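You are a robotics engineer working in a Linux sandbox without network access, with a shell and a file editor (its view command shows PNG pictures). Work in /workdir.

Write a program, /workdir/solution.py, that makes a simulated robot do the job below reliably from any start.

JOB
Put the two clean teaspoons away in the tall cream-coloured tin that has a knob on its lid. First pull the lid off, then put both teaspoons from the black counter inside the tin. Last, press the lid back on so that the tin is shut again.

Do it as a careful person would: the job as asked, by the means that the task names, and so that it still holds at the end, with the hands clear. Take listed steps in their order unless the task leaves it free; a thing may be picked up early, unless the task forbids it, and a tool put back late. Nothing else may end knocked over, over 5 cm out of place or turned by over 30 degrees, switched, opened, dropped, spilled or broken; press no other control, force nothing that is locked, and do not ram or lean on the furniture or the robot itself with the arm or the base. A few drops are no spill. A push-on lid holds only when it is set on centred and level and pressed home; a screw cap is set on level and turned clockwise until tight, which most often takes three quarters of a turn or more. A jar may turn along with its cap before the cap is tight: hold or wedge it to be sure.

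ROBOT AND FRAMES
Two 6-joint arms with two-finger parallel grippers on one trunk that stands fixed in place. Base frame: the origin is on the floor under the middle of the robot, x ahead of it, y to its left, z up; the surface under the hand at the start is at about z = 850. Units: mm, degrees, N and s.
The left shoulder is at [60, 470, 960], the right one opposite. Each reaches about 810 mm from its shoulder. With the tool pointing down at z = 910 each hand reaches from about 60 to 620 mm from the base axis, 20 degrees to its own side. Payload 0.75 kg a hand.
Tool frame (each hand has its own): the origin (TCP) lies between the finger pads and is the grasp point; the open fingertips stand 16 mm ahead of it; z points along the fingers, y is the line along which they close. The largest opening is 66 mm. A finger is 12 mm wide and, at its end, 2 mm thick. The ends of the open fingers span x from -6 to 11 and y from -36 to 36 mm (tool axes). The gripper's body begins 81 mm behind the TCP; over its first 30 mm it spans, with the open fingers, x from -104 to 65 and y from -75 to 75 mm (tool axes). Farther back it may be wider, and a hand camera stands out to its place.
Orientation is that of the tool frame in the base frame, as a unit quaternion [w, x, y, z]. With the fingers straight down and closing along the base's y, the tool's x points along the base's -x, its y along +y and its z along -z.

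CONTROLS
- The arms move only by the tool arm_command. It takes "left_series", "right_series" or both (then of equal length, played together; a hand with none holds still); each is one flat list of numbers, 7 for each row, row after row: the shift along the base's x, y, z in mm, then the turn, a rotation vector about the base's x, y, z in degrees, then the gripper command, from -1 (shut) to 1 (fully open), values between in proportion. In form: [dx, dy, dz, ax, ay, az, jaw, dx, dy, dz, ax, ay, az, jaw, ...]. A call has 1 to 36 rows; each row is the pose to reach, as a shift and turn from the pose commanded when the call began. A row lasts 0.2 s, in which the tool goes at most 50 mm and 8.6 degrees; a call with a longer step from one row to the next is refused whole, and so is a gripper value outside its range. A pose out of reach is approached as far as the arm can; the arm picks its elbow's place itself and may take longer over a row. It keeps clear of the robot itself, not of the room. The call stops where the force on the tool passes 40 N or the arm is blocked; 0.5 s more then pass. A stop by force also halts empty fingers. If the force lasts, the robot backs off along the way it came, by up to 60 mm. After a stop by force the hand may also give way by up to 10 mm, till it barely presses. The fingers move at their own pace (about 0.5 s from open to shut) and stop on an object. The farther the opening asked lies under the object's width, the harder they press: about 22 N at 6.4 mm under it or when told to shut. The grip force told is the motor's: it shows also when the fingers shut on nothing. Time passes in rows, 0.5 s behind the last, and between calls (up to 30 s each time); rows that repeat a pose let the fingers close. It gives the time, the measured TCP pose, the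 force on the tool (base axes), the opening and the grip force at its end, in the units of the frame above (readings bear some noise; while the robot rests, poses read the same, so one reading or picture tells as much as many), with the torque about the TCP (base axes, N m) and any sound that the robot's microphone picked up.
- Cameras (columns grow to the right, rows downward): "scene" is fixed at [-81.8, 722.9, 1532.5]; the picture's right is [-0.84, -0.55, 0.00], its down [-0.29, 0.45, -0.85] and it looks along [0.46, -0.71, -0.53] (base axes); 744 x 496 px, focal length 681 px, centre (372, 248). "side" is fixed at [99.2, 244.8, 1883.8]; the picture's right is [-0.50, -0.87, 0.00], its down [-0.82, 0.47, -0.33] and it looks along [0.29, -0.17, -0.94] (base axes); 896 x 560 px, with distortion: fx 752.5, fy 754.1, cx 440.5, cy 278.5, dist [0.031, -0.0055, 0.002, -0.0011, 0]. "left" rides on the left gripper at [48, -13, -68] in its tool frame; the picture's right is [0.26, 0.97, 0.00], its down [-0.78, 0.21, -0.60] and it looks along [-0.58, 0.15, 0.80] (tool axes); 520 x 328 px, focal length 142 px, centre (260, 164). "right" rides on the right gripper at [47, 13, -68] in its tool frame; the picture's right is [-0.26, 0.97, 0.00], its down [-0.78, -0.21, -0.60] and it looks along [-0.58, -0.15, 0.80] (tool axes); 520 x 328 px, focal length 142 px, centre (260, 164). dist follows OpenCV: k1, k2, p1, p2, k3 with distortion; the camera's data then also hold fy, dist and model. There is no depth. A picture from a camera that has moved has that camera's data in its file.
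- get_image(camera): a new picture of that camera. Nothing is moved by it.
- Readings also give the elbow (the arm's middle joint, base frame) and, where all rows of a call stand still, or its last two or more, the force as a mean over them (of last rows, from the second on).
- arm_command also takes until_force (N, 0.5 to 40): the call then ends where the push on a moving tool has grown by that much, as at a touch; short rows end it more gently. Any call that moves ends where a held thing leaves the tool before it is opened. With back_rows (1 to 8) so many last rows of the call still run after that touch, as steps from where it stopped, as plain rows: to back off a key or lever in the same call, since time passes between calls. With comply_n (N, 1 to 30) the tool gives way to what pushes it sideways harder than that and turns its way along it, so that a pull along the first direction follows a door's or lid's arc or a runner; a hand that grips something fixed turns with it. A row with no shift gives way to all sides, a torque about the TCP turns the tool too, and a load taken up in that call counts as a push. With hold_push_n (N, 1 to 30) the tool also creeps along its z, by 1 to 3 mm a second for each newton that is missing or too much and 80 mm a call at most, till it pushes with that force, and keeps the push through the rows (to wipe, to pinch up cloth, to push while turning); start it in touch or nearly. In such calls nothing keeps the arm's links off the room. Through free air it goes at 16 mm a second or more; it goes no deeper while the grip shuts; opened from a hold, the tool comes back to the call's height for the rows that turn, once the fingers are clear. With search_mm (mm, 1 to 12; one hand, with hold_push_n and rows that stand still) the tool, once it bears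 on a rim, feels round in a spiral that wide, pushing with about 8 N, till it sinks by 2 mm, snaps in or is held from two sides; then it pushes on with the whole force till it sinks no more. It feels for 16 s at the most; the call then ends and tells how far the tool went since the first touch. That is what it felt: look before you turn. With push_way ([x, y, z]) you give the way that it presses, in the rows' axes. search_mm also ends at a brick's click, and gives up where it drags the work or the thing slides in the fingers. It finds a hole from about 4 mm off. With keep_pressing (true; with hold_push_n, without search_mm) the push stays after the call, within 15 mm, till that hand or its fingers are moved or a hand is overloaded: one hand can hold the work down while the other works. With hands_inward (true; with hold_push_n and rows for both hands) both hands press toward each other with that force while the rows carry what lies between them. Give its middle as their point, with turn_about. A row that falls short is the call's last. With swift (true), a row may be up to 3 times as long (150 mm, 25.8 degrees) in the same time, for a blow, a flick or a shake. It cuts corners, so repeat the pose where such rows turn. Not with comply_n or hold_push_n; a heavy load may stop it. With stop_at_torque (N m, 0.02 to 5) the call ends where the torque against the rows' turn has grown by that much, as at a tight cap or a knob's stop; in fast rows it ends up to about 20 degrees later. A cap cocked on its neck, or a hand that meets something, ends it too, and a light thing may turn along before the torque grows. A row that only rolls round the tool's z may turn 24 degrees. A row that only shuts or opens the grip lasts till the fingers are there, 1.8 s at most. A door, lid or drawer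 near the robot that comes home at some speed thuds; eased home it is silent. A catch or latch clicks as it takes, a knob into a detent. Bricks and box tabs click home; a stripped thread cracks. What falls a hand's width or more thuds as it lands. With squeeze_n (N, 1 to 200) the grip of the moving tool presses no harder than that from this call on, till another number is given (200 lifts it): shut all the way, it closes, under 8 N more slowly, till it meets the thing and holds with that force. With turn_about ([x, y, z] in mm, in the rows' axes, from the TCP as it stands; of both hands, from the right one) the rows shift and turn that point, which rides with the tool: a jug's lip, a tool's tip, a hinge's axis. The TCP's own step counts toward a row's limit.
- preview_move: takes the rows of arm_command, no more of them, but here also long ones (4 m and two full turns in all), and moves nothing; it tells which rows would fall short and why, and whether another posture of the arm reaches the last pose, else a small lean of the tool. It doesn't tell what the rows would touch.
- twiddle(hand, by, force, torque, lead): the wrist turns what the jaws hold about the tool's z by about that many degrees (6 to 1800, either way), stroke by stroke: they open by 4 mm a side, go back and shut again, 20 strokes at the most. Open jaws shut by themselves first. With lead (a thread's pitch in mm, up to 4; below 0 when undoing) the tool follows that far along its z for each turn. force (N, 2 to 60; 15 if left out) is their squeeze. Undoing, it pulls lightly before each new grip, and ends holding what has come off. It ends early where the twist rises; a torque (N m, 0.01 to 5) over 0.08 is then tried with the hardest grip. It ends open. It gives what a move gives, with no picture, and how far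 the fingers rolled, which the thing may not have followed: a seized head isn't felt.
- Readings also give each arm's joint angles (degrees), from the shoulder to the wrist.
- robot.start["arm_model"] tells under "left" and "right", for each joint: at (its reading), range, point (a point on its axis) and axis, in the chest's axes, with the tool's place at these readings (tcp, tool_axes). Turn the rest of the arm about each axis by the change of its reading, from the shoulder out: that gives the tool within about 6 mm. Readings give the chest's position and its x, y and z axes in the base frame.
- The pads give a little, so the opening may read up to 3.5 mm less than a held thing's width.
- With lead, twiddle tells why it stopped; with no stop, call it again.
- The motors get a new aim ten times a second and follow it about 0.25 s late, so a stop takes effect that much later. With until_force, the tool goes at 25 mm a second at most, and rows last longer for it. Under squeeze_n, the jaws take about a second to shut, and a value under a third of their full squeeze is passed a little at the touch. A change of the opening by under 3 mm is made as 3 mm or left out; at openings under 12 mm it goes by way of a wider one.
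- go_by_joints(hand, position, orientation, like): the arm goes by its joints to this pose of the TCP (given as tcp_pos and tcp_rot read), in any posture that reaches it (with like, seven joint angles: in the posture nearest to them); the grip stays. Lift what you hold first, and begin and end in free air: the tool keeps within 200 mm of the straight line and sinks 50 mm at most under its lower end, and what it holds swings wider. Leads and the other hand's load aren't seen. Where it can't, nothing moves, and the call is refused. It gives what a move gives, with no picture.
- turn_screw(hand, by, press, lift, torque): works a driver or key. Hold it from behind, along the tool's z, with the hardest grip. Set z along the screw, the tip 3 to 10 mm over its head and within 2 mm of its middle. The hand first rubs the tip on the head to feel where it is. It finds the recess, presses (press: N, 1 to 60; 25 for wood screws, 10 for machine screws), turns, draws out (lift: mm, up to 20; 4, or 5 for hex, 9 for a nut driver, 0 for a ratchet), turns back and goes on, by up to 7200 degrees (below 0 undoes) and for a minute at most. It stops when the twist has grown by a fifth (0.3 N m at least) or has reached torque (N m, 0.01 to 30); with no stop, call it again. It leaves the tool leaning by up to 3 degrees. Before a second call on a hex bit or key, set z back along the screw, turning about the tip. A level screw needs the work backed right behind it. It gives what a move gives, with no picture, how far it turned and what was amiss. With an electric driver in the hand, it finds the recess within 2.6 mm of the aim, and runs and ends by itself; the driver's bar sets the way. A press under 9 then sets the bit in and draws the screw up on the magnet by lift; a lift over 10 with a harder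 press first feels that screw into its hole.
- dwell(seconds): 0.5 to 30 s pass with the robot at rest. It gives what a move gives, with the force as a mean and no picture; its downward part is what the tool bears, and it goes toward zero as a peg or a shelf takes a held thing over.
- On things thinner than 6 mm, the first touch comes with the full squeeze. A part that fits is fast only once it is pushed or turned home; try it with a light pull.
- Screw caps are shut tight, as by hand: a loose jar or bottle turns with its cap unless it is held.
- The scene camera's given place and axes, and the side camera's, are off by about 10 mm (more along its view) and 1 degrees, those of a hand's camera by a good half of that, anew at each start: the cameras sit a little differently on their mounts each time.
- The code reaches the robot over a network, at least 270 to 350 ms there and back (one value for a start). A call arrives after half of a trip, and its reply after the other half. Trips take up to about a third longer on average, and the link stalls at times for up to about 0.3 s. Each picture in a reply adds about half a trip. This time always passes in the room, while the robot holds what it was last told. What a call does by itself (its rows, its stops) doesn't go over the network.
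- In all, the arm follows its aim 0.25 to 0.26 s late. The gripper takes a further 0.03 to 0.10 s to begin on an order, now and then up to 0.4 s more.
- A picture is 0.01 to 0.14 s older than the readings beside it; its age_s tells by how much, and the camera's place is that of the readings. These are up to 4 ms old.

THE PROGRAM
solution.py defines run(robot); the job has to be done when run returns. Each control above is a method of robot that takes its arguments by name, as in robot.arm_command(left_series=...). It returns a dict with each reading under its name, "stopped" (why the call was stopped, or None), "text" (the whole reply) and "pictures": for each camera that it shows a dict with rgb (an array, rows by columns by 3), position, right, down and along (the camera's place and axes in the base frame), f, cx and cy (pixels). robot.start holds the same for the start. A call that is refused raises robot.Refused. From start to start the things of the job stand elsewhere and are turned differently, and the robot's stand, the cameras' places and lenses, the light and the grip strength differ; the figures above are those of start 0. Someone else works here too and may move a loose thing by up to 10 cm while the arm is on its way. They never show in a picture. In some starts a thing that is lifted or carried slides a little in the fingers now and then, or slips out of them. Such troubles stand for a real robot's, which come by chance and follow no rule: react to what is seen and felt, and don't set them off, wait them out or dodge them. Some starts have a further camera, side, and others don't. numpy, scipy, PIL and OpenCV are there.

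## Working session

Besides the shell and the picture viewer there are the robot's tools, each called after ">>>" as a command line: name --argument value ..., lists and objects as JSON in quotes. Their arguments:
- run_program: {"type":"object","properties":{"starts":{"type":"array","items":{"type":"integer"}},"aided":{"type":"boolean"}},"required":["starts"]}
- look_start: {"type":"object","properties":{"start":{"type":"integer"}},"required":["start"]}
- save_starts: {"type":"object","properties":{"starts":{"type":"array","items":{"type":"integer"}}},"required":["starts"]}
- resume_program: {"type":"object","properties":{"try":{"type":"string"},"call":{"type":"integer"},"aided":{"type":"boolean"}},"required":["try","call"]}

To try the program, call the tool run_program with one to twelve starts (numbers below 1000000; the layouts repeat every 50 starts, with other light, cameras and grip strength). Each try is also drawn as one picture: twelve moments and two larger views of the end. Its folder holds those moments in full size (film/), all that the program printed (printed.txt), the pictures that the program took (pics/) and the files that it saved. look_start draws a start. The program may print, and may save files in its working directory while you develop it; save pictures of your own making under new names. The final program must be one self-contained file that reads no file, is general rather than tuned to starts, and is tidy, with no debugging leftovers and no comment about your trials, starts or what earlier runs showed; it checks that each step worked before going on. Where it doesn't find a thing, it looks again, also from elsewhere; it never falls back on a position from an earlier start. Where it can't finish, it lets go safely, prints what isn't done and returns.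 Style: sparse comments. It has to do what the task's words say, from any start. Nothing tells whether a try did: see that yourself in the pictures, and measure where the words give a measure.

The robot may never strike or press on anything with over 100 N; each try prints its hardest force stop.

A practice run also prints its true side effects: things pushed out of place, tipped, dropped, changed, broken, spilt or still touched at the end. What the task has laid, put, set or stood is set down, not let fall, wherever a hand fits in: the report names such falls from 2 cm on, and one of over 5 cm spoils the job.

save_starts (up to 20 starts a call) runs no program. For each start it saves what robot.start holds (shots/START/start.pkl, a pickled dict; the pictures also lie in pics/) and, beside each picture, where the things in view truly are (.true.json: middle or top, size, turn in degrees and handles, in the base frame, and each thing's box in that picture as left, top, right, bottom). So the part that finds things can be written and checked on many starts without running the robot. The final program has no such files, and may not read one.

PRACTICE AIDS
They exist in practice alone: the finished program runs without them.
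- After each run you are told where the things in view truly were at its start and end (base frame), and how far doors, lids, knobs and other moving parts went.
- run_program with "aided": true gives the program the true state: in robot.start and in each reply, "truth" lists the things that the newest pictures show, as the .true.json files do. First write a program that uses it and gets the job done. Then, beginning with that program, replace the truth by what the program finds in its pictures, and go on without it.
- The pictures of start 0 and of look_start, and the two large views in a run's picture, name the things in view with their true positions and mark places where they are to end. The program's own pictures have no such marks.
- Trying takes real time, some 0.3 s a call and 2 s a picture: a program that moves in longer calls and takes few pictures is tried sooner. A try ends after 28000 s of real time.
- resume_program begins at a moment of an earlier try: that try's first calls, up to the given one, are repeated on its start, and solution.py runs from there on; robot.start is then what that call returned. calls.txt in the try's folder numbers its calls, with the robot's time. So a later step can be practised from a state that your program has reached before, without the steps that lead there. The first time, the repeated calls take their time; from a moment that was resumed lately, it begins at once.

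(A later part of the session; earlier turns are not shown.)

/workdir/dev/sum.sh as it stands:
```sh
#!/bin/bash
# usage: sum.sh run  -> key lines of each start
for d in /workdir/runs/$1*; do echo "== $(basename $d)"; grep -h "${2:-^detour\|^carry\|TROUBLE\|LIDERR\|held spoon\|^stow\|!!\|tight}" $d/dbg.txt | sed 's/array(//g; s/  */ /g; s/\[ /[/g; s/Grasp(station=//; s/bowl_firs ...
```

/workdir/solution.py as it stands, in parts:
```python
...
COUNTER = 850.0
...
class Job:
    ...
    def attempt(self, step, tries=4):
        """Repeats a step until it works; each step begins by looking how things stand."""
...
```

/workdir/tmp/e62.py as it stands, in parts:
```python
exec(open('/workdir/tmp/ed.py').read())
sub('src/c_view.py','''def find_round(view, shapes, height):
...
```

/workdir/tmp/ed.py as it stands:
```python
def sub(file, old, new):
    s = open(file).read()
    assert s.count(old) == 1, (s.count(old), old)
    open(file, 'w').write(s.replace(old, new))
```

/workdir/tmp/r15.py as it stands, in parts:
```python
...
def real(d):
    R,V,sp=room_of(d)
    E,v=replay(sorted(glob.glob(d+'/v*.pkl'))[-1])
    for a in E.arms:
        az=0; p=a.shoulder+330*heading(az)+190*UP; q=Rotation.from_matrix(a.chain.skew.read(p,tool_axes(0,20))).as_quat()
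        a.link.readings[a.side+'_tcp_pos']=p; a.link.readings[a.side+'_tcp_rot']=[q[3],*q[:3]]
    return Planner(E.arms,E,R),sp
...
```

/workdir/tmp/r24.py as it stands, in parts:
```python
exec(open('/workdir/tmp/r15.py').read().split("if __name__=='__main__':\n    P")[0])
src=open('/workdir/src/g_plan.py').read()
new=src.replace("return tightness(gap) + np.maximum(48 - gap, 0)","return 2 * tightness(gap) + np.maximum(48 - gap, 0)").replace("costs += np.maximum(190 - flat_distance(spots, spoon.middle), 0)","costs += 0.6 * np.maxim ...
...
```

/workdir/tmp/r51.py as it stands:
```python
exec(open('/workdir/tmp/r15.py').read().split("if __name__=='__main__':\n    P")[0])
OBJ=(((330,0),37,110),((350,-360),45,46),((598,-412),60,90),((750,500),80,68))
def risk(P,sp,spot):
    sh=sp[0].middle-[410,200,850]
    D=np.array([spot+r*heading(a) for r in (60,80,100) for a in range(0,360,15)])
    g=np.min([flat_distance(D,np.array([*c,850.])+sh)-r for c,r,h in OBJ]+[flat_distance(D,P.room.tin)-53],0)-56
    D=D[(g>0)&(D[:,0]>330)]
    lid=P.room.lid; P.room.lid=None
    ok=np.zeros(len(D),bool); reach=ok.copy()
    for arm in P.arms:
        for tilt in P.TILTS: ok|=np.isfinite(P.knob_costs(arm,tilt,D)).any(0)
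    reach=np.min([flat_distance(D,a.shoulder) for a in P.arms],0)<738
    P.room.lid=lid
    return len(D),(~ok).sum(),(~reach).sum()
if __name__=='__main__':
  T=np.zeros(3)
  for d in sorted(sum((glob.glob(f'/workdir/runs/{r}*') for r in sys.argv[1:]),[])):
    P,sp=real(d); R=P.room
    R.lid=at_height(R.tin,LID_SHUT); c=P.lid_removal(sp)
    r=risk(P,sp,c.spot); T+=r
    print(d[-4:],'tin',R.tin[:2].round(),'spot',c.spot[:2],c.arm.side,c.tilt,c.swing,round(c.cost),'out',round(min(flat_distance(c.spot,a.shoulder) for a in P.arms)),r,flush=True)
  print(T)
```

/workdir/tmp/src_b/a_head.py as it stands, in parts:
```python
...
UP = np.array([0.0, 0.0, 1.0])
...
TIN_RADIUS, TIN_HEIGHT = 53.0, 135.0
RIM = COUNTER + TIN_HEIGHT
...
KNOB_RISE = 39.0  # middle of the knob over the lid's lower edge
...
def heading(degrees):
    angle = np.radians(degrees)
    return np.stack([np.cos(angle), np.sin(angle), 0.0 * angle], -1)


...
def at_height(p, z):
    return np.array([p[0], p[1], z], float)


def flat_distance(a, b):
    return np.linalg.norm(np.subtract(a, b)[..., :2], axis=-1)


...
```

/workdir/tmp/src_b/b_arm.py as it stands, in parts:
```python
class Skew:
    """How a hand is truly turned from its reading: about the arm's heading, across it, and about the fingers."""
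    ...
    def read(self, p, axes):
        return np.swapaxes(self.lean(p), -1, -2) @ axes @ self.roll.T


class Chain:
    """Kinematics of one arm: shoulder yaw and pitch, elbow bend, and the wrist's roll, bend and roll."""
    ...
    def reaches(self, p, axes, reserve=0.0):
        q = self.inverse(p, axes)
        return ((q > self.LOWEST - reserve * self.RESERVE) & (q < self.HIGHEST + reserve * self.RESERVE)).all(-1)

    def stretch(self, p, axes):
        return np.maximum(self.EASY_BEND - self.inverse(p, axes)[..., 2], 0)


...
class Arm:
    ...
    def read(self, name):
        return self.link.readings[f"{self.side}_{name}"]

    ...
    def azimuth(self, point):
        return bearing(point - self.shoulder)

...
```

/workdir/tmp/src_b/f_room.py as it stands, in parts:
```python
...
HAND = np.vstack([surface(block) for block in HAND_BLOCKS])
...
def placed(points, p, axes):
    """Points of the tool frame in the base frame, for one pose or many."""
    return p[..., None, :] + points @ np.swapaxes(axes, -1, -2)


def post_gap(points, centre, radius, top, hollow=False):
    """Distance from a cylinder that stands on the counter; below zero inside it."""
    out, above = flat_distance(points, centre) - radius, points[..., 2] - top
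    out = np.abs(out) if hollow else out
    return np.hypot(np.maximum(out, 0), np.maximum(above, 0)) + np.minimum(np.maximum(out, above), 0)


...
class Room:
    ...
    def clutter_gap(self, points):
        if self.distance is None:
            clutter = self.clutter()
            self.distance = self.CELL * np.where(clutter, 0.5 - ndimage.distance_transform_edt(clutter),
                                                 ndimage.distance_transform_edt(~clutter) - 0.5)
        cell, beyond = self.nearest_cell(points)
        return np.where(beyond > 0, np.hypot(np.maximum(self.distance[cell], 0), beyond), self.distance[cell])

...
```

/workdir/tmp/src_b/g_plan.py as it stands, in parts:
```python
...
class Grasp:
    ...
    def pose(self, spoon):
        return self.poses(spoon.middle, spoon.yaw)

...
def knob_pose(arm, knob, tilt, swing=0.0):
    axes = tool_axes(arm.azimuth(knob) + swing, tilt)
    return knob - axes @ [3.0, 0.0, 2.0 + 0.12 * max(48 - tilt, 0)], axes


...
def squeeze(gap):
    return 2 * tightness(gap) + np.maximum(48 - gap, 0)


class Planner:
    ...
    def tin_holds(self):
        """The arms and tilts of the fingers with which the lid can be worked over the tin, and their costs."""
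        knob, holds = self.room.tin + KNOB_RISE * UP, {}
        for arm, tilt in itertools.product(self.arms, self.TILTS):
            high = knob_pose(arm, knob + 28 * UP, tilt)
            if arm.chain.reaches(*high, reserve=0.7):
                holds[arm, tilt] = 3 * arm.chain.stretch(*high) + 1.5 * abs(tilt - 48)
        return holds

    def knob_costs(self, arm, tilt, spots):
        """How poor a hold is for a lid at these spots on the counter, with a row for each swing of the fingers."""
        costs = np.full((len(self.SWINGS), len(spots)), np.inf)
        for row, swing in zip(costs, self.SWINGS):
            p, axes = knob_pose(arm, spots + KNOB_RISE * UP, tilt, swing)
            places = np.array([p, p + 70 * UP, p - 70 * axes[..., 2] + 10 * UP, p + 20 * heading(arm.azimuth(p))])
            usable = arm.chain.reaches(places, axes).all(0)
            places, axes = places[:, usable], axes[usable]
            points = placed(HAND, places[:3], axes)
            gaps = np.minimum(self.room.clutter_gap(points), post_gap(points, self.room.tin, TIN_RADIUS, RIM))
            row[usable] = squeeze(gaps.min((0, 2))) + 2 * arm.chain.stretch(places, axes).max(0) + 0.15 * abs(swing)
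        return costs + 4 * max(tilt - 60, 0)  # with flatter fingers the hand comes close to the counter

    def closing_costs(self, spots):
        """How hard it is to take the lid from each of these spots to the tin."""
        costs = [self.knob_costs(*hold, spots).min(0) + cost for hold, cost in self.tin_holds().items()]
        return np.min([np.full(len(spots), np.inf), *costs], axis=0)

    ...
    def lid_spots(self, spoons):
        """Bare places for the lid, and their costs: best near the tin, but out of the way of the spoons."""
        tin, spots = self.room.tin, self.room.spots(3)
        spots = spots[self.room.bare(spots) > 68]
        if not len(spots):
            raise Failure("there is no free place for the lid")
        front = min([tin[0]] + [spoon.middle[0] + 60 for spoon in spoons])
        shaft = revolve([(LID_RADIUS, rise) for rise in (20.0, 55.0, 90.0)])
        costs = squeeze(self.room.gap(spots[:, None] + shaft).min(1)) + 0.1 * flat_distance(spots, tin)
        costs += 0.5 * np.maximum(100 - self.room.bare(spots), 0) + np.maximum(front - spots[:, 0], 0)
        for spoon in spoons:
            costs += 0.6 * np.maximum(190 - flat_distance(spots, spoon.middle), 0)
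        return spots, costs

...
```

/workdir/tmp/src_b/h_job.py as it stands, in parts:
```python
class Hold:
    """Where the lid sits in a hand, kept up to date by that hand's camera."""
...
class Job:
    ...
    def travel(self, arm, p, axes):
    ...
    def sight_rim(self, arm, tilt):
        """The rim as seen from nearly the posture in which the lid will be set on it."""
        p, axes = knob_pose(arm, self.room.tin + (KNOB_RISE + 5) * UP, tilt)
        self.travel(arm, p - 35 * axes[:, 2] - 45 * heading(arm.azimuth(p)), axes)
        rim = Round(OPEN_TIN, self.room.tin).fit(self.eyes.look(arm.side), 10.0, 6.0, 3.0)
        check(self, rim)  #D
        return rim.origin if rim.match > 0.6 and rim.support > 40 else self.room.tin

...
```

```bash
cd /workdir && cat src/b_arm.py
```

```text
class Skew:
    """How a hand is truly turned from its reading: about the arm's heading, across it, and about the fingers."""

    def __init__(self, shoulder, angles=(0.0, 0.0, 0.0)):
        self.shoulder, self.angles = shoulder, angles
        self.roll = turn(angles[2] * UP)

    def lean(self, p):
        out = heading(bearing(p - self.shoulder))
        return turn(self.angles[0] * out + self.angles[1] * np.cross(UP, out))

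    def true(self, p, axes):
        return self.lean(p) @ axes @ self.roll

    def read(self, p, axes):
        return np.swapaxes(self.lean(p), -1, -2) @ axes @ self.roll.T


class Chain:
    """Kinematics of one arm: shoulder yaw and pitch, elbow bend, and the wrist's roll, bend and roll."""

    LOWEST = np.array([-120.0, -60.0, 30.0, -165.0, 10.0, -166.0])
    HIGHEST = np.array([120.0, 77.0, 150.0, 165.0, 122.0, 166.0])
    RESERVE = np.array([5.0, 2.0, 14.0, 7.0, 4.0, 7.0])  # beyond what plans may use, for corrections
    EASY_BEND = 44.0  # with a straighter elbow the joints' friction reads as a large force

    def __init__(self, model, chest):
        points = np.array(model["point"]) + chest
        self.shoulder, elbow, wrist = points[1], points[3], points[5]
        self.upper = np.linalg.norm(elbow - self.shoulder)
        self.fore = np.linalg.norm(wrist - elbow)
        self.hand = np.linalg.norm(np.array(model["tcp"]) + chest - wrist)
        self.skew = Skew(self.shoulder)

    def reading(self, q):
        """The tool's pose as the motors tell it."""
        upper = Rotation.from_euler("ZY", q[..., :2], degrees=True).as_matrix()
        fore = upper @ turn(q[..., 2:3] * [0.0, 1.0, 0.0])
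        axes = fore @ Rotation.from_euler("ZYZ", q[..., 3:], degrees=True).as_matrix()
        wrist = self.shoulder + self.upper * upper[..., 2] + self.fore * fore[..., 2]
        return wrist + self.hand * axes[..., 2], axes

    def forward(self, q):
        p, axes = self.reading(q)
        return p, self.skew.true(p, axes)

    def links(self, p, axes):
        """Elbow and wrist for tool poses; the elbow is NaN out of reach."""
        wrist = p - self.hand * self.skew.read(p, axes)[..., 2]
        length = np.linalg.norm(wrist - self.shoulder, axis=-1, keepdims=True)
        line = (wrist - self.shoulder) / length
        along = (self.upper ** 2 - self.fore ** 2 + length ** 2) / (2 * length)
        with np.errstate(invalid="ignore"):
            rise = np.sqrt(self.upper ** 2 - along ** 2)
        return self.shoulder + along * line + rise * unit(UP - line[..., 2:] * line), wrist

    def inverse(self, p, axes):
        def between(a, b, about):
            return np.degrees(np.arctan2((np.cross(a, b) * about).sum(-1), (a * b).sum(-1)))

        elbow, wrist = self.links(p, axes)
        axes = self.skew.read(p, axes)
        upper, fore, hand = elbow - self.shoulder, unit(wrist - elbow), axes[..., 2]
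        side, bend = unit(np.cross(UP, wrist - self.shoulder)), unit(np.cross(fore, hand))
        return np.stack([between(heading(90.0), side, UP), between(UP, upper, side), between(upper, fore, side),
                         between(side, bend, fore), between(fore, hand, bend), between(bend, axes[..., 1], hand)], -1)

    def reaches(self, p, axes, reserve=0.0):
        q = self.inverse(p, axes)
        return ((q > self.LOWEST - reserve * self.RESERVE) & (q < self.HIGHEST + reserve * self.RESERVE)).all(-1)

    def stretch(self, p, axes):
        return np.maximum(self.EASY_BEND - self.inverse(p, axes)[..., 2], 0)


class Link:
    """The robot's controls together with its newest readings."""

    def __init__(self, robot):
        self.robot = robot
        self.readings = dict(robot.start)
        self.lid_sound = None  # the lid pops as it comes off and snaps as it goes home
        self.count = 0  #D

    def call(self, control, **arguments):
        reply = getattr(self.robot, control)(**arguments)
        self.readings.update(reply)
        self.lid_sound = [self.lid_sound, *re.findall("pop|snap", str(reply.get("heard")))][-1]
        self.count += 1  #D
        if reply.get("heard") or reply.get("stopped"): log("  !!", reply.get("heard"), reply.get("stopped"))  #D
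        return reply


class Arm:
    """Moves one hand, making up for how far its soft joints trail their command."""

    def __init__(self, link, side):
        self.link, self.side = link, side
        self.chain = Chain(link.readings["arm_model"][side], np.array(link.readings["chest position"], float))
        self.shoulder = self.chain.shoulder
        self.lag = np.array([[0.15, 2.35, 0.8, 0.2, 0.35, 0.2],  # of a falling angle
                             [-0.15, 0.2, 0.0, -0.2, -0.15, -0.2]])  # of a rising one
        self.opening = MAX_OPENING
        self.load = NOTHING  # points of what the hand holds, in the tool frame
        self.command, self.in_step = self.reading, False

    def read(self, name):
        return self.link.readings[f"{self.side}_{name}"]

    @property
    def p(self):
        return np.array(self.read("tcp_pos"), float)

    @property
    def reading(self):
        w, x, y, z = self.read("tcp_rot")
        return self.p, Rotation.from_quat([x, y, z, w]).as_matrix()

    @property
    def axes(self):
        return self.chain.skew.true(*self.reading)

    @property
    def q(self):
        return self.chain.inverse(self.p, self.axes)

    @property
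    def commanded(self):
        return self.chain.inverse(self.command[0], self.chain.skew.true(*self.command))

    @property
    def width(self):
        return float(self.read("grip_width"))

    def azimuth(self, point):
        return bearing(point - self.shoulder)

    def sync(self):
        """Makes the commanded pose known again, by commanding one in which the arm stays where it is."""
        self.command, self.in_step = self.reading, False
        p, axes = self.chain.reading(self.q - self.lag.mean(0) * self.weight(self.q))
        x, y, z, w = Rotation.from_matrix(axes).as_quat().tolist()
        with contextlib.suppress(self.link.robot.Refused):
            reply = self.link.call("go_by_joints", hand=self.side, position=p.tolist(), orientation=[w, x, y, z],
                                   like=self.read("joint angles"))
            self.command, self.in_step = (p, axes), not reply["stopped"]
        self.report("sync", self.command[0])  #D

    def send(self, poses):
        """Plays commanded poses; False where the robot stopped them."""
        rows, last = [], self.command
        for p, axes in poses:
            swing = turn_vector(axes @ last[1].T)
            count = math.ceil(max(np.linalg.norm(p - last[0]) / 48, np.linalg.norm(swing) / 8.2, 1))
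            rows += [(last[0] + (p - last[0]) * k / count, turn(swing * k / count) @ last[1])
                     for k in range(1, count + 1)]
            last = p, axes
        jaw = 2 * self.opening / MAX_OPENING - 1
        for first in range(0, len(rows), 36):
            part = rows[first:first + 36]
            series = [[*(p - self.command[0]), *turn_vector(axes @ self.command[1].T), jaw] for p, axes in part]
            reply = self.link.call("arm_command", **{f"{self.side}_series": np.ravel(series).tolist()})
            if reply["stopped"]:
                self.sync()
                if "left the tool" in reply["stopped"]:
                    self.load = NOTHING
                    raise Failure(f"something slipped out of the {self.side} hand")
                return False
            self.command = part[-1]
        return True

    def weight(self, q):
        """How a posture scales the lag: the shoulder's grows with the reach."""
        upper, fore = np.radians([q[1], q[1] + q[2]])
        reach = self.chain.upper * math.sin(upper) + self.chain.fore * math.sin(fore)
        return np.array([1.0, (reach + 80) / 500, 1.0, 1.0, 1.0, 1.0])

    def follow(self, path, free=True):
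        """Runs through joint postures; in free air it learns the lag from where it ends."""
        reference = self.q
        lag = (reference - self.commanded) / self.weight(reference)
        way, poses = np.full(6, -1), []
        if not free or np.abs(lag - self.lag.mean(0)).max() > 2.5:
            lag = np.clip(lag, self.lag[1], self.lag[0])
        for q in path:
            moved = np.abs(q - reference) > 0.04
            way = np.where(moved, q > reference, way)
            lag = np.where(moved, np.where(q > reference, self.lag[1], self.lag[0]), lag)
            reference = np.where(moved, q, reference)
            poses.append(self.chain.reading(q - lag * self.weight(q)))
        done = self.send(poses)
        if done and free and np.linalg.norm(self.p - self.chain.reading(path[-1])[0]) > 22:
            raise Failure(f"the {self.side} hand has met something")
        if done and free and self.in_step:
            with open("lag.txt", "a") as f: print(int(self.side == "left"), len(self.load), *np.round(self.q, 2), *way, *np.round(self.q - self.commanded, 3), *np.round(path[-1] - path[0], 2), *np.round(self.q - path[-1], 3), *self.read("wrist_force"), file=f)  #D
            error = np.clip(self.q - path[-1], -0.5, 0.5)
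            for joint in np.flatnonzero(way >= 0):
                self.lag[way[joint], joint] += 0.5 * error[joint]
            self.lag[0] = np.maximum(self.lag[0], self.lag[1])
        return done

    def line(self, p, axes, step):
        """Postures along a straight line, easing into its end."""
        p0, axes0 = self.p, self.axes
        swing = turn_vector(axes @ axes0.T)
        count = math.ceil(max(np.linalg.norm(p - p0) / step, np.linalg.norm(swing) / 6.0, 1))
        parts = np.append(np.arange(1, count), [count - 0.3, count]) / count
        return self.chain.inverse(p0 + parts[:, None] * (p - p0), turn(parts[:, None] * swing) @ axes0)

    def pursue(self, plan, free=True):
        """Follows planned postures. A stretched arm's friction can pass for a force, so it goes on while it gains."""
        if not self.in_step:
            self.sync()
        gains = [np.inf]
        for _ in range(12 if free else 4):
            before, path = self.p, plan()
            if np.isnan(path).any():
                raise Failure(f"the {self.side} hand cannot reach far enough")
            if self.follow(path, free):
                return True
            gains.append(np.linalg.norm(self.p - before))
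            if self.q[2] > Chain.EASY_BEND + 8 or max(gains[-2:]) < 1.5:
                break
            if np.linalg.norm(self.p - self.chain.reading(path[-1])[0]) < 2.5:
                return True
        if free:
            raise Failure(f"the {self.side} arm was stopped")
        return False

    def move(self, p, axes=None, step=20.0, free=True):
        """Goes straight; False if something was in the way."""
        axes = self.axes if axes is None else axes
        done = self.pursue(lambda: self.line(p, axes, step), free)  #D
        self.report("move", p)  #D
        return done  #D
        #F return self.pursue(lambda: self.line(p, axes, step), free)

    def settle(self, p, axes, tolerance=1.0, step=10.0, tries=4):
        for _ in range(tries):
            self.move(p, axes, step)
            if np.linalg.norm(self.p - p) < tolerance:
                return

    def touch_down(self, p, axes, most=24.0):
        """Goes down to a pose and on, until the hand stops sinking."""
        height = p[2] + 7
        while height > p[2] - most:
            before = self.p[2]
            height = min(height, before) - 3
            done = self.move(at_height(p, height), axes, 5.0, free=False)
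            if not done or (before - self.p[2] < 1.3 and self.p[2] - height > 3.2):
                return
        raise Failure(f"the {self.side} hand did not come to rest on the counter")

    def relax(self, share):
        """Stops pushing on what the hand touches; with a share near 1 the arm is about to rise."""
        parts = np.array([0.5, share, share, 0.5, 0.5, 0.5])
        lag = (parts * self.lag[0] + (1 - parts) * self.lag[1]) * self.weight(self.q)
        self.send([self.chain.reading(self.q - lag)] * 2)
        self.report("relax")  #D

    def grip(self, opening):
        self.opening = opening
        self.send([self.command] * 2)
        self.report("grip")  #D

    def release(self, opening):
        self.load = NOTHING
        self.grip(opening)

    def report(self, tag, goal=None):  #D
        log(f"[{self.link.count}] {self.side[0]} {tag} t={self.link.readings['t']} p={self.p} err={None if goal is None else self.p - goal} tilt={math.degrees(math.acos(min(1, -self.axes[2, 2]))):.1f} F={self.read('wrist_force')} w={self.width} e={np.round(self.q - self.commanded, 2).tolist()}")  #D
```

```bash
cd /workdir && cat tmp/ed.py tmp/x_stain.py tmp/x_far.py build.sh final.py
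```

```text
def sub(file, old, new):
    s = open(file).read()
    assert s.count(old) == 1, (s.count(old), old)
    open(file, 'w').write(s.replace(old, new))


def run(robot):
    global find_round
    robot.start.setdefault("arm_model", {'left': {'at': [60.06, 24.13, 0.0, 33.24, 0.02, 123.33, 60.01], 'range': [[-175.0, 175.0], [-104.0, 70.0], [0.0, 0.0], [2.0, 178.0], [-175.0, 175.0], [-105.0, 126.0], [-175.0, 175.0]], 'point': [[60.0, 470.0, -48.0], [60.0, 470.0, 0.0], [60.0, 470.0, 0.0], [148.3, 316.6, 249.4], [232.4, 170.7, 357.3], [274.4, 97.7, 411.2], [273.8, 98.8, 306.5]], 'axis': [[0.0, 0.0, -1.0], [0.8665, 0.4991, 0.0], [0.0, 0.0, 0.0], [0.8665, 0.4991, 0.0], [-0.4204, 0.7298, -0.5392], [0.8666, 0.499, -0.0002], [0.0063, -0.0105, 0.9999]], 'slides': [False, False, False, False, False, False, False], 'tcp': [273.3, 99.8, 211.5], 'tool_axes': [[-1.0, 0.0001, 0.0055], [0.0002, 0.9999, 0.0105], [-0.0055, 0.0105, -0.9999]]}, 'right': {'at': [49.43, 5.74, 0.0, 60.86, -0.06, 114.03, 49.3], 'range': [[-175.0, 175.0], [-104.0, 70.0], [0.0, 0.0], [2.0, 178.0], [-175.0, 175.0], [-105.0, 126.0], [-175.0, 175.0]], 'point': [[60.0, -470.0, -48.1], [60.0, -470.0, 0.0], [60.0, -470.0, 0.0], [118.1, -402.2, 292.5], [237.4, -262.7, 371.9], [297.1, -193.0, 411.6], [296.4, -194.0, 306.9]], 'axis': [[0.0, 0.0, 1.0], [-0.7596, 0.6504, 0.0], [0.0, 0.0, 0.0], [-0.7596, 0.6504, 0.0], [0.5969, 0.6972, 0.397], [-0.7594, 0.6507, -0.0009], [-0.0066, -0.0091, -0.9999]], 'slides': [False, False, False, False, False, False, False], 'tcp': [295.9, -194.8, 211.9], 'tool_axes': [[-1.0, -0.0011, 0.0058], [-0.0012, 1.0, -0.0091], [-0.0058, -0.0091, -0.9999]]}})
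    robot.start["pictures"] = {n: robot.get_image(camera=n)["pictures"][n] for n in ("left", "right", "scene", "side")}
    job = Job(robot)
    real = find_round
    find_round = lambda v, s, h, hints=(): real(v, (OPEN_TIN,), h, hints)
    job.survey()
    find_round = real
    job.room.lid = None
    job.find_lid(job.arms[1])
    job.room.forget(job.room.lid, 85)
    job.stowed, job.spoons, job.unsure = 1, [], True
    job.attempt(job.stow_spoon, 5)
    job.attempt(job.close_tin)
    job.clear_hands()


_holds = Planner.tin_holds
def _tin_holds(self):
    far = max(self.arms, key=lambda arm: flat_distance(arm.shoulder, self.room.tin))
    holds = _holds(self)
    log("far", far.side, flat_distance(far.shoulder, self.room.tin), [k[1] for k in holds if k[0] is far])
    return {k: v for k, v in holds.items() if k[0] is far}
Planner.tin_holds = _tin_holds
#!/bin/bash
cd /workdir; cat src/a_head.py src/dbg.py $(ls src/[b-y]_*.py) "$@" > solution.py
import glob, re, sys, ast
parts=[]
for f in sorted(glob.glob('/workdir/src/[a-y]_*.py')):
    lines=[]
    for l in open(f).read().split('\n'):
        if l.rstrip().endswith('#D'): continue
        lines.append(re.sub(r'^(\s*)#F ',r'\1',l))
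    parts.append('\n'.join(lines).strip('\n'))
text='\n\n\n'.join(parts)+'\n'
text=re.sub(r'\n{4,}','\n\n\n',text)
ast.parse(text)
for word in ('log(','check(','truth','record(','open(','pickle','report('):
    for i,l in enumerate(text.split('\n')):
        if re.search(r'(?<![\w.])'+re.escape(word) if word in('log(','open(') else re.escape(word),l): print('LEFT',i+1,l)
open(sys.argv[1] if sys.argv[1:] else '/workdir/solution.py','w').write(text)
print(text.count('\n'),'lines; longest',max(map(len,text.split('\n'))))
```

```bash
cd /workdir && python3 - <<'E'
exec(open('tmp/ed.py').read())
sub('src/g_plan.py','''            places = np.array([p, p + 70 * UP, p - 70 * axes[..., 2] + 10 * UP, p + 20 * heading(arm.azimuth(p))])
            usable = arm.chain.reaches(places, axes).all(0)
            places, axes = places[:, usable], axes[usable]
            points = placed(HAND, places[:3], axes)
            gaps = np.minimum(self.room.clutter_gap(points), post_gap(points, self.room.tin, TIN_RADIUS, RIM))
            row[usable] = squeeze(gaps.min((0, 2))) + 2 * arm.chain.stretch(places, axes).max(0) + 0.15 * abs(swing)
''','''            places = np.array([p, p + 70 * UP, p - 70 * axes[..., 2] + 10 * UP])
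            usable = arm.chain.reaches(places, axes, reserve=Chain.STRETCHED).all(0)
            places, axes = places[:, usable], axes[usable]
            points = placed(HAND, places, axes)
            gaps = np.minimum(self.room.clutter_gap(points), post_gap(points, self.room.tin, TIN_RADIUS, RIM))
            row[usable] = squeeze(gaps.min((0, 2))) + 2 * arm.chain.stretch(places, axes).max(0) + 0.15 * abs(swing)
            row[~arm.chain.reaches(p + 20 * heading(arm.azimuth(p)), axes_all)] += 200
''')
E
python3 - <<'E'
exec(open('/workdir/tmp/ed.py').read())
f='/workdir/src/g_plan.py'
sub(f,'''            row[~arm.chain.reaches(p + 20 * heading(arm.azimuth(p)), axes_all)] += 200
''','''            row[usable] += 200 * ~arm.chain.reaches(places[0] + 20 * heading(arm.azimuth(places[0])), axes)
''')
sub(f,'''reserve=Chain.STRETCHED).all(0)''','''reserve=np.array([0, 0, 0.5, 0, 0, 0])).all(0)''')
sub(f,'''"""Bare places for the lid, and their costs: best near the tin, but out of the way of the spoons."""''',
 '''"""Bare places for the lid, and their costs: best near the tin, in easy reach and out of the spoons' way."""''')
sub(f,'''        for spoon in spoons:
            costs += 0.6 * np.maximum(190''','''        costs += 1.5 * np.maximum(np.min([flat_distance(spots, arm.shoulder) for arm in self.arms], axis=0) - 625, 0)
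        for spoon in spoons:
            costs += 0.6 * np.maximum(190''')
E
sed -i 's/reach=np.min(\[flat_distance(D,a.shoulder) for a in P.arms\],0)<738/reach=np.min([flat_distance(D,a.shoulder) for a in P.arms],0)<760/' tmp/r51.py
python3 tmp/r51.py 059 | sed 's/np.int64//g' > tmp/o1.txt & python3 tmp/r51.py 060 | sed 's/np.int64//g' > tmp/o2.txt; wait; cat tmp/o1.txt tmp/o2.txt
cat > tmp/r55.py <<'E'
exec(open('/workdir/tmp/r15.py').read().split("if __name__=='__main__':\n    P")[0])
P,sp=real(sorted(glob.glob('/workdir/runs/060*'))[4]); P.room.tin=np.array([554,-59,RIM])
S=np.array([[x,-180.,850] for x in range(700,800,10)])
print(flat_distance(S,P.arms[1].shoulder).round(),P.closing_costs(S).round())
E
python3 tmp/r55.py
```

```text
1048 tin [546. -35.] spot [584. 136.] left 60 -15 41 out 621 (64, (0), (0))
1049 tin [607.  68.] spot [632. 232.] left 51 -15 25 out 620 (60, (0), (0))
1050 tin [448. -19.] spot [584. 136.] left 48 -15 26 out 621 (71, (0), (0))
1051 tin [569. -12.] spot [ 608. -176.] right 54 -15 29 out 622 (61, (0), (0))
no tin scene
1052 tin [550.  32.] spot [608. 184.] left 48 -15 19 out 618 (58, (0), (0))
1053 tin [527.  36.] spot [656. 280.] left 48 0 28 out 625 (72, (0), (0))
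1054 tin [637. 126.] spot [656. 328.] left 48 -15 24 out 613 (70, (0), (0))
1055 tin [616.  98.] spot [632. 256.] left 51 -15 24 out 611 (57, (0), (0))
1056 tin [556. -28.] spot [ 632. -224.] right 48 0 22 out 623 (72, (0), (0))
1057 tin [552.  19.] spot [608. 184.] left 51 -15 24 out 618 (63, (0), (0))
1058 tin [571.  22.] spot [608. 208.] left 54 -15 31 out 607 (69, (0), (0))
1059 tin [594. 109.] spot [632. 280.] left 48 0 18 out 603 (64, (0), (0))
[781.   0.   0.]
1060 tin [ 639. -112.] spot [ 632. -272.] right 54 -30 78 out 605 (35, (1), (0))
1061 tin [585. -50.] spot [ 632. -224.] right 51 -15 25 out 623 (64, (0), (0))
1062 tin [ 606. -121.] spot [ 584. -272.] right 48 -30 104 out 560 (38, (9), (0))
1063 tin [629. 118.] spot [656. 280.] left 48 -15 20 out 626 (60, (0), (0))
1064 tin [495. -83.] spot [ 632. -248.] right 48 -15 24 out 614 (72, (0), (0))
1065 tin [564.  19.] spot [608. 184.] left 51 -15 24 out 618 (64, (0), (0))
1066 tin [584.  79.] spot [632. 280.] left 48 0 21 out 603 (71, (0), (0))
1067 tin [645. 152.] spot [656. 328.] left 51 -15 24 out 613 (64, (0), (0))
1068 tin [502.  58.] spot [656. 280.] left 48 0 28 out 626 (72, (0), (0))
1069 tin [481.  72.] spot [608. 208.] left 48 0 19 out 607 (67, (0), (0))
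1070 tin [574.  12.] spot [608. 184.] left 57 -15 33 out 618 (64, (0), (0))
1071 tin [571. -12.] spot [584. 160.] left 60 -15 45 out 609 (63, (0), (0))
[734.  10.   0.]
[703. 712. 721. 730. 739. 748. 758. 767. 776. 785.] [ 10.  11.  16.  69. 239. 246. 333.  inf  inf  inf]
```

```bash
cd /workdir && python3 - <<'E'
s=open('tmp/x_stain.py').read()
s=s.replace('''    job.stowed, job.spoons, job.unsure = 1, [], True
    job.attempt(job.stow_spoon, 5)
''','''    job.stowed, job.spoons, job.unsure = 2, [], False
    print("lid", job.room.lid, flat_distance(job.room.lid, job.arms[1].shoulder))
''').replace("job.room.lid = None\n","job.room.lid = np.array([758.0, -180.0, COUNTER])\n")
open('tmp/x_lidfar.py','w').write(s)
E
./build.sh tmp/x_lidfar.py; python3 -c "import ast;ast.parse(open('/workdir/solution.py').read())"
```

```text
(no output)
```

>>> resume_program --try "061_start1080" --call 206 --aided true

```text
start 1080: the program crashed; ended at 610 s after 106 calls; force stops 0; side effects: none; picture: runs/062_start1080/film.png
truly, at the start (base frame, mm): tea canister middle [554.0, -59.0, 917.0], turned 97.0 degrees; teaspoon middle [410.0, 150.0, 857.0], turned -90.0 degrees; teaspoon middle [430.0, -240.0, 857.0], turned -90.0 degrees; can of tomatoes middle [330.0, -50.0, 905.0], turned -90.0 degrees; lid middle [554.0, -59.0, 993.0], turned 97.0 degrees; garlic bulb middle [569.0, 469.0, 877.0], turned -90.0 degrees; garlic skin middle [558.0, 467.0, 866.0], turned -90.0 degrees; garlic skin middle [563.0, 456.0, 866.0], turned -90.0 degrees; garlic skin middle [578.0, 457.0, 866.0], turned -90.0 degrees; garlic skin middle [579.0, 474.0, 866.0], turned -90.0 degrees; ramekin middle [350.0, -410.0, 873.0], turned -90.0 degrees
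truly, at the end (base frame, mm): tea canister middle [554.0, -59.0, 917.0], turned 97.0 degrees; teaspoon middle [552.0, -60.0, 906.0], turned 127.0 degrees; teaspoon middle [548.0, -50.0, 907.0], turned -149.0 degrees; ramekin middle [350.0, -410.0, 873.0], turned -90.0 degrees; garlic bulb middle [569.0, 469.0, 877.0], turned -90.0 degrees; kitchen scale middle [390.0, -630.0, 859.0], turned -90.0 degrees; mortar middle [598.0, -462.0, 895.0], turned -90.0 degrees; garlic skin middle [558.0, 467.0, 866.0], turned -90.0 degrees; garlic skin middle [563.0, 456.0, 866.0], turned -90.0 degrees; garlic skin middle [578.0, 457.0, 866.0], turned -90.0 degrees; garlic skin middle [579.0, 474.0, 866.0], turned -90.0 degrees; kitchen scale tare button middle [304.0, -685.0, 869.0], slid to -0.0 (shut 0.0, open 2.0); pestle middle [620.0, -670.0, 869.0], turned -65.0 degrees
truly, parts that move: kitchen scale tare button slides from 0 (shut) to 2 (open) mm: -0 at the start, -0 to -0 on the way, -0 at the end; dial turns from 0 (shut) to 355 (open) degrees: 0 at the start, 0 to 0 on the way, 0 at the end
lid [ 766.5 -177.   850. ] 764.6839819206266
  trouble: close_tin 59 the right hand cannot reach [494.0, -108.0, 1047.0]
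  trouble: close_tin 72 the right hand cannot reach [495.0, -109.0, 1047.0]
  trouble: close_tin 85 the right hand cannot reach [495.0, -108.0, 1047.0]
  trouble: close_tin 98 the right hand cannot reach [494.0, -108.0, 1047.0]
Traceback (most recent call last):
  File "solution.py", line 1443, in attempt
    return step()
  File "solution.py", line 1761, in close_tin
    rim = self.sight_rim(arm, carry.tilt)
  File "solution.py", line 1731, in sight_rim
    self.travel(arm, p - 35 * axes[:, 2] - 45 * heading(arm.azimuth(p)), axes)
    ~~~~~~~~~~~^^^^^^^^^^^^^^^^^^^^^^^^^^^^^^^^^^^^^^^^^^^^^^^^^^^^^^^^^^^^^^^
  File "solution.py", line 1455, in travel
    raise Failure(f"the {arm.side} hand cannot reach {np.round(p).tolist()}")
<run_path>.Failure: the right hand cannot reach [494.0, -108.0, 1047.0]

The above exception was the direct cause of the following exception:

Traceback (most recent call last):
  File "solution.py", line 1920, in run
    job.attempt(job.close_tin)
    ~~~~~~~~~~~^^^^^^^^^^^^^^^
  File "solution.py", line 1449, in attempt
    raise Failure(str(trouble)) from trouble
<run_path>.Failure: the right hand cannot reach [494.0, -108.0, 1047.0]
```

```bash
cd /workdir && cat > tmp/r56.py <<'E'
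exec(open('/workdir/tmp/r15.py').read().split("if __name__=='__main__':\n    P")[0])
P,sp=real(sorted(glob.glob('/workdir/runs/060*'))[4]); arm=P.arms[1]
print('skew',arm.chain.skew.angles)
for sk in ([0,0,0],[0,3,0],[0,-3,0]):
  arm.chain.skew=Skew(arm.shoulder,np.array(sk,float)); print(sk,'   '+' '.join(f'{t:6d}' for t in P.TILTS))
  for D in range(500,790,30):
    P.room.tin=at_height(arm.shoulder+D*heading(40),RIM); H=P.tin_holds(); row=''
    for tilt in P.TILTS:
        if (arm,tilt) not in H: row+='      .'; continue
        rim=P.room.tin
        p,axes=knob_pose(arm,rim+(KNOB_RISE+5)*UP,tilt); s='s' if arm.chain.reaches(p-35*axes[:,2]-45*heading(arm.azimuth(p)),axes,reserve=1.0) else '-'
        p,axes=knob_pose(arm,rim+KNOB_RISE*UP,tilt); h=Hold.__new__(Hold); h.arm=arm; h.origin=(rim-p)@axes; h.axis=h.upright=UP@axes; h.bias=np.eye(3)
        for side in (180,90,-90):
            out=heading(arm.azimuth(rim)+side)
            hook=[(14,26,12),(14,16,12),(14,4,12),(-3,4,12),(-6,-7,0),(0,-8,0)]
            s+='h' if all(arm.chain.reaches(*h.pose(rim+a*out+b*UP,c*np.cross(UP,out)),reserve=0.8) for a,b,c in hook) else '-'
        s+='p' if arm.chain.reaches(*h.pose(rim-30*UP),reserve=0.8) else '-'
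        s+='t' if arm.chain.reaches(*h.pose(rim+32*UP),reserve=1.0) else '-'
        row+=' '+s
    print(D,'       ',row)
E
python3 tmp/r56.py
```

```text
skew [1.9 1.5 4.5]
[0, 0, 0]        36     39     42     45     48     51     54     57     60     63     66
500          shhhpt shhhpt shhhpt shhhpt s-hhpt s-hhpt s-hhpt s-hh-t s----t      .      .
530          shhhpt shhhpt shhhpt shhhpt s-hhpt s-hhpt s-hhpt s-hh-t s----t      .      .
560          shhhpt shhhpt shhhpt shhhpt s-hhpt s-hhpt s-hhpt s-hh-t s----t      .      .
590          shhhpt shhhpt shhhpt shhhpt shhhpt s-hhpt s-hhpt s-hhpt s-hh-t -----t      .
620          shhhpt shhhpt shhhpt shhhpt shhhpt s-hhpt s-hhpt s-hhpt s-hhpt -----t      .
650          shhhpt shhhpt shhhpt shhhpt shhhpt shhhpt s-hhpt s-hhpt s-hhpt s-hh-t -----t
680               .      .      . shhhpt shhhpt shhhpt s-hhpt s-hhpt s-hhpt s-hhpt --hh-t
710               .      .      .      .      .      . shhhpt s-hhpt s-hhpt s-hhpt s-hhpt
740               .      .      .      .      .      .      .      .      . s-hhpt s-hhpt
770               .      .      .      .      .      .      .      .      .      .      .
[0, 3, 0]        36     39     42     45     48     51     54     57     60     63     66
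500          shhhpt shhhpt shhhpt s-hhpt s-hhpt s-hhpt s-hh-t s----t      .      .      .
530          shhhpt shhhpt shhhpt s-hhpt s-hhpt s-hhpt s-hh-t s----t      .      .      .
560          shhhpt shhhpt shhhpt s-hhpt s-hhpt s-hhpt s-hh-t s----t      .      .      .
590          shhhpt shhhpt shhhpt shhhpt s-hhpt s-hhpt s-hhpt s-hh-t -----t      .      .
620          shhhpt shhhpt shhhpt shhhpt s-hhpt s-hhpt s-hhpt s-hhpt -----t      .      .
650          shhhpt shhhpt shhhpt shhhpt shhhpt s-hhpt s-hhpt s-hhpt s-hh-t -----t      .
680               .      . shhhpt shhhpt shhhpt s-hhpt s-hhpt s-hhpt s-hhpt --hh-t -----t
710               .      .      .      .      . shhhpt s-hhpt s-hhpt s-hhpt s-hhpt --hh-t
740               .      .      .      .      .      .      .      . s-hhpt s-hhpt --hhpt
770               .      .      .      .      .      .      .      .      .      .      .
[0, -3, 0]        36     39     42     45     48     51     54     57     60     63     66
500          shhhpt shhhpt shhhpt shhhpt shhhpt s-hhpt s-hhpt s-hhpt s-hh-t s----t      .
530          shhhpt shhhpt shhhpt shhhpt shhhpt s-hhpt s-hhpt s-hhpt s-hh-t s----t      .
560          shhhpt shhhpt shhhpt shhhpt shhhpt s-hhpt s-hhpt s-hhpt s-hh-t s----t      .
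590          shhhpt shhhpt shhhpt shhhpt shhhpt shhhpt s-hhpt s-hhpt s-hhpt s-hh-t -----t
620          shhhpt shhhpt shhhpt shhhpt shhhpt shhhpt s-hhpt s-hhpt s-hhpt s-hhpt -----t
650               . shhhpt shhhpt shhhpt shhhpt shhhpt shhhpt s-hhpt s-hhpt s-hhpt s-hh-t
680               .      .      .      . shhhpt shhhpt shhhpt s-hhpt s-hhpt s-hhpt s-hhpt
710               .      .      .      .      .      .      . shhhpt s-hhpt s-hhpt s-hhpt
740               .      .      .      .      .      .      .      .      .      . s-hhpt
770               .      .      .      .      .      .      .      .      .      .      .
```

```bash
cd /workdir && python3 - <<'E'
exec(open('/workdir/tmp/ed.py').read())
f='/workdir/src/g_plan.py'
sub(f,'''            high = knob_pose(arm, knob + 28 * UP, tilt)
            if arm.chain.reaches(*high, reserve=0.7):
''','''            high, pressing = (knob_pose(arm, knob + rise * UP, tilt) for rise in (28, -30))
            if arm.chain.reaches(*high, reserve=0.7) and arm.chain.reaches(*pressing, reserve=0.7):
''')
sub('/workdir/src/h_job.py','''(KNOB_RISE + 5) * UP, tilt)
        self.travel(arm, p - 35''','''(KNOB_RISE + 5) * UP, min(tilt, 60))
        self.travel(arm, p - 35''')
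sub('/workdir/tmp/r56.py',"(KNOB_RISE+5)*UP,tilt)","(KNOB_RISE+5)*UP,min(tilt,60))")
sub('/workdir/tmp/r56.py',"range(500,790,30)","[*range(500,740,40),720,740,750,760]")
sub('/workdir/tmp/x_lidfar.py',"    job.attempt(job.close_tin)\n","    try:\n        job.attempt(job.close_tin)\n    except Failure as e:\n        print('FAILED', e)\n")
E
python3 tmp/r56.py; ./build.sh tmp/x_lidfar.py
```

```text
skew [1.9 1.5 4.5]
[0, 0, 0]        36     39     42     45     48     51     54     57     60     63     66
500          shhhpt shhhpt shhhpt shhhpt s-hhpt s-hhpt s-hhpt      .      .      .      .
540          shhhpt shhhpt shhhpt shhhpt s-hhpt s-hhpt s-hhpt      .      .      .      .
580          shhhpt shhhpt shhhpt shhhpt shhhpt s-hhpt s-hhpt s-hhpt      .      .      .
620          shhhpt shhhpt shhhpt shhhpt shhhpt s-hhpt s-hhpt s-hhpt      .      .      .
660               . shhhpt shhhpt shhhpt shhhpt shhhpt s-hhpt s-hhpt s-hhpt      .      .
700               .      .      .      .      . shhhpt shhhpt s-hhpt s-hhpt s-hhpt s-hhpt
720               .      .      .      .      .      .      . shhhpt s-hhpt s-hhpt s-hhpt
740               .      .      .      .      .      .      .      .      . s-hhpt s-hhpt
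750               .      .      .      .      .      .      .      .      .      . s-hhpt
760               .      .      .      .      .      .      .      .      .      .      .
[0, 3, 0]        36     39     42     45     48     51     54     57     60     63     66
500          shhhpt shhhpt shhhpt s-hhpt s-hhpt s-hhpt      .      .      .      .      .
540          shhhpt shhhpt shhhpt s-hhpt s-hhpt s-hhpt      .      .      .      .      .
580          shhhpt shhhpt shhhpt shhhpt s-hhpt s-hhpt s-hhpt      .      .      .      .
620          shhhpt shhhpt shhhpt shhhpt s-hhpt s-hhpt s-hhpt      .      .      .      .
660          shhhpt shhhpt shhhpt shhhpt shhhpt s-hhpt s-hhpt s-hhpt      .      .      .
700               .      .      .      . shhhpt shhhpt s-hhpt s-hhpt s-hhpt s-hhpt      .
720               .      .      .      .      .      . shhhpt s-hhpt s-hhpt s-hhpt      .
740               .      .      .      .      .      .      .      . s-hhpt s-hhpt s-hhpt
750               .      .      .      .      .      .      .      .      . s-hhpt s-hhpt
760               .      .      .      .      .      .      .      .      .      .      .
[0, -3, 0]        36     39     42     45     48     51     54     57     60     63     66
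500          shhhpt shhhpt shhhpt shhhpt shhhpt s-hhpt s-hhpt s-hhpt      .      .      .
540          shhhpt shhhpt shhhpt shhhpt shhhpt s-hhpt s-hhpt s-hhpt      .      .      .
580          shhhpt shhhpt shhhpt shhhpt shhhpt shhhpt s-hhpt s-hhpt s-hhpt      .      .
620          shhhpt shhhpt shhhpt shhhpt shhhpt shhhpt s-hhpt s-hhpt s-hhpt      .      .
660               .      . shhhpt shhhpt shhhpt shhhpt shhhpt s-hhpt s-hhpt s-hhpt      .
700               .      .      .      .      .      . shhhpt shhhpt s-hhpt s-hhpt s-hhpt
720               .      .      .      .      .      .      .      . shhhpt s-hhpt s-hhpt
740               .      .      .      .      .      .      .      .      .      . s-hhpt
750               .      .      .      .      .      .      .      .      .      .      .
760               .      .      .      .      .      .      .      .      .      .      .
```

>>> resume_program --try "061_start1080" --call 206 --aided true

```text
start 1080: the program ran to its end; ended at 740 s after 160 calls; force stops 0; side effects: none; picture: runs/063_start1080/film.png
truly, at the start (base frame, mm): tea canister middle [554.0, -59.0, 917.0], turned 97.0 degrees; teaspoon middle [410.0, 150.0, 857.0], turned -90.0 degrees; teaspoon middle [430.0, -240.0, 857.0], turned -90.0 degrees; can of tomatoes middle [330.0, -50.0, 905.0], turned -90.0 degrees; lid middle [554.0, -59.0, 993.0], turned 97.0 degrees; garlic bulb middle [569.0, 469.0, 877.0], turned -90.0 degrees; garlic skin middle [558.0, 467.0, 866.0], turned -90.0 degrees; garlic skin middle [563.0, 456.0, 866.0], turned -90.0 degrees; garlic skin middle [578.0, 457.0, 866.0], turned -90.0 degrees; garlic skin middle [579.0, 474.0, 866.0], turned -90.0 degrees; ramekin middle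 [350.0, -410.0, 873.0], turned -90.0 degrees
truly, at the end (base frame, mm): tea canister middle [554.0, -60.0, 917.0], turned 97.0 degrees; teaspoon middle [552.0, -62.0, 906.0], turned 126.0 degrees; teaspoon middle [549.0, -51.0, 907.0], turned -150.0 degrees; ramekin middle [350.0, -410.0, 873.0], turned -90.0 degrees; garlic bulb middle [569.0, 469.0, 877.0], turned -90.0 degrees; kitchen scale middle [390.0, -630.0, 859.0], turned -90.0 degrees; mortar middle [598.0, -462.0, 895.0], turned -90.0 degrees; garlic skin middle [558.0, 467.0, 866.0], turned -90.0 degrees; garlic skin middle [563.0, 456.0, 866.0], turned -90.0 degrees; garlic skin middle [578.0, 457.0, 866.0], turned -90.0 degrees; garlic skin middle [579.0, 474.0, 866.0], turned -90.0 degrees; kitchen scale tare button middle [304.0, -685.0, 869.0], slid to -0.0 (shut 0.0, open 2.0); pestle middle [620.0, -670.0, 869.0], turned -65.0 degrees
truly, parts that move: kitchen scale tare button slides from 0 (shut) to 2 (open) mm: -0 at the start, -0 to -0 on the way, -0 at the end; dial turns from 0 (shut) to 355 (open) degrees: 0 at the start, 0 to 0 on the way, 0 at the end
lid [ 765.3 -177.1  850. ] 763.567121490786
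```

```bash
cd /workdir && dev/sum.sh 063 '^carry\|^relay\|TROUBLE\|!!\|hook\|tight'
```

```text
== 063_start1080
relay right [765.7 -178.2 850. ] 66 15 357.1
carry right [591.6 -222. 850. ] 48 15 2.4
 hook 180
 !! snap 
```

View /workdir/runs/063_start1080/film.png

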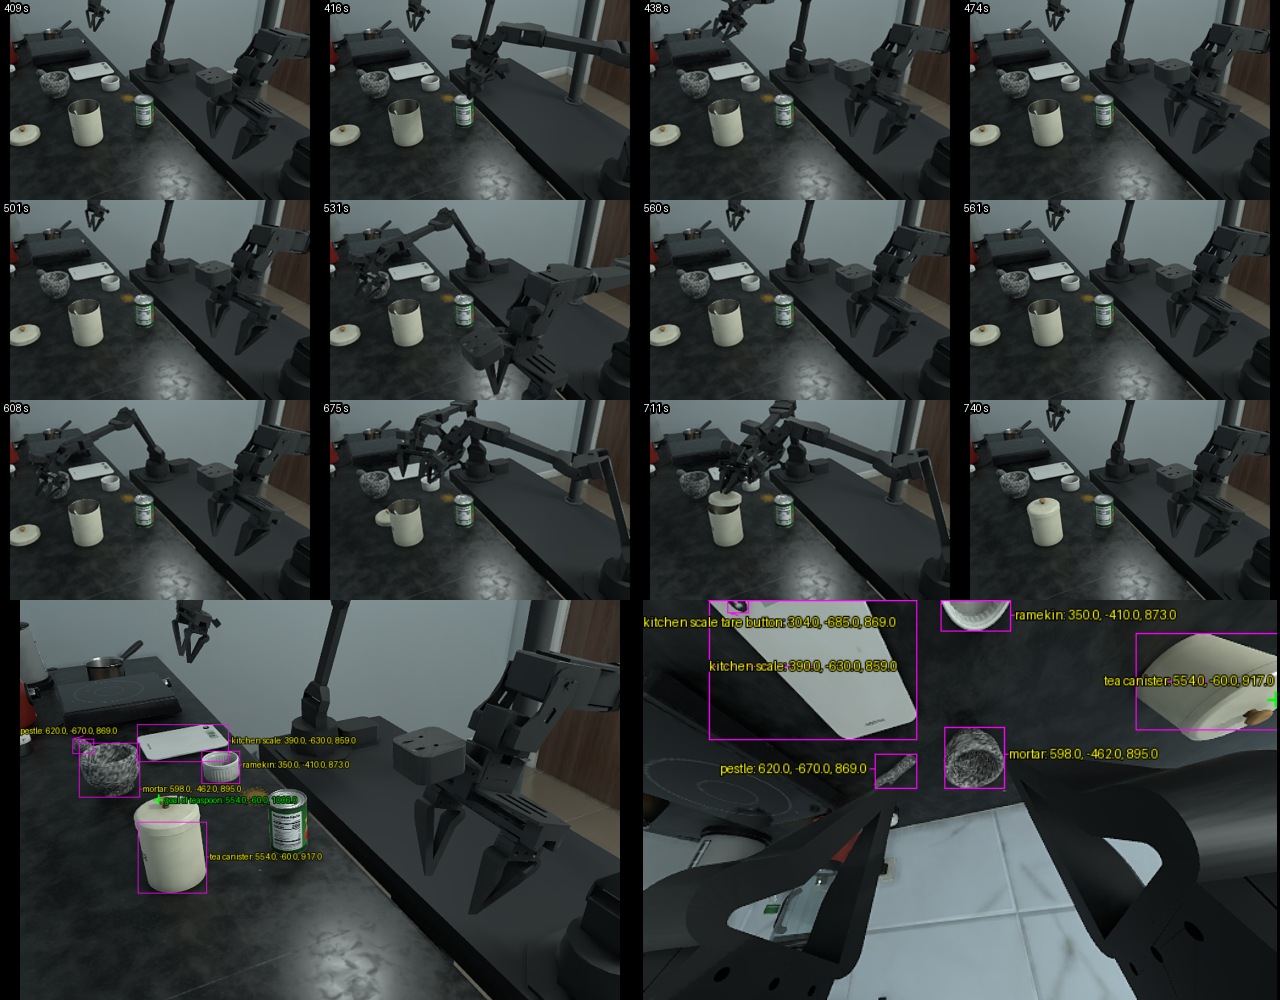

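```bash
cd /workdir && ./build.sh
```

```text
(no output)
```

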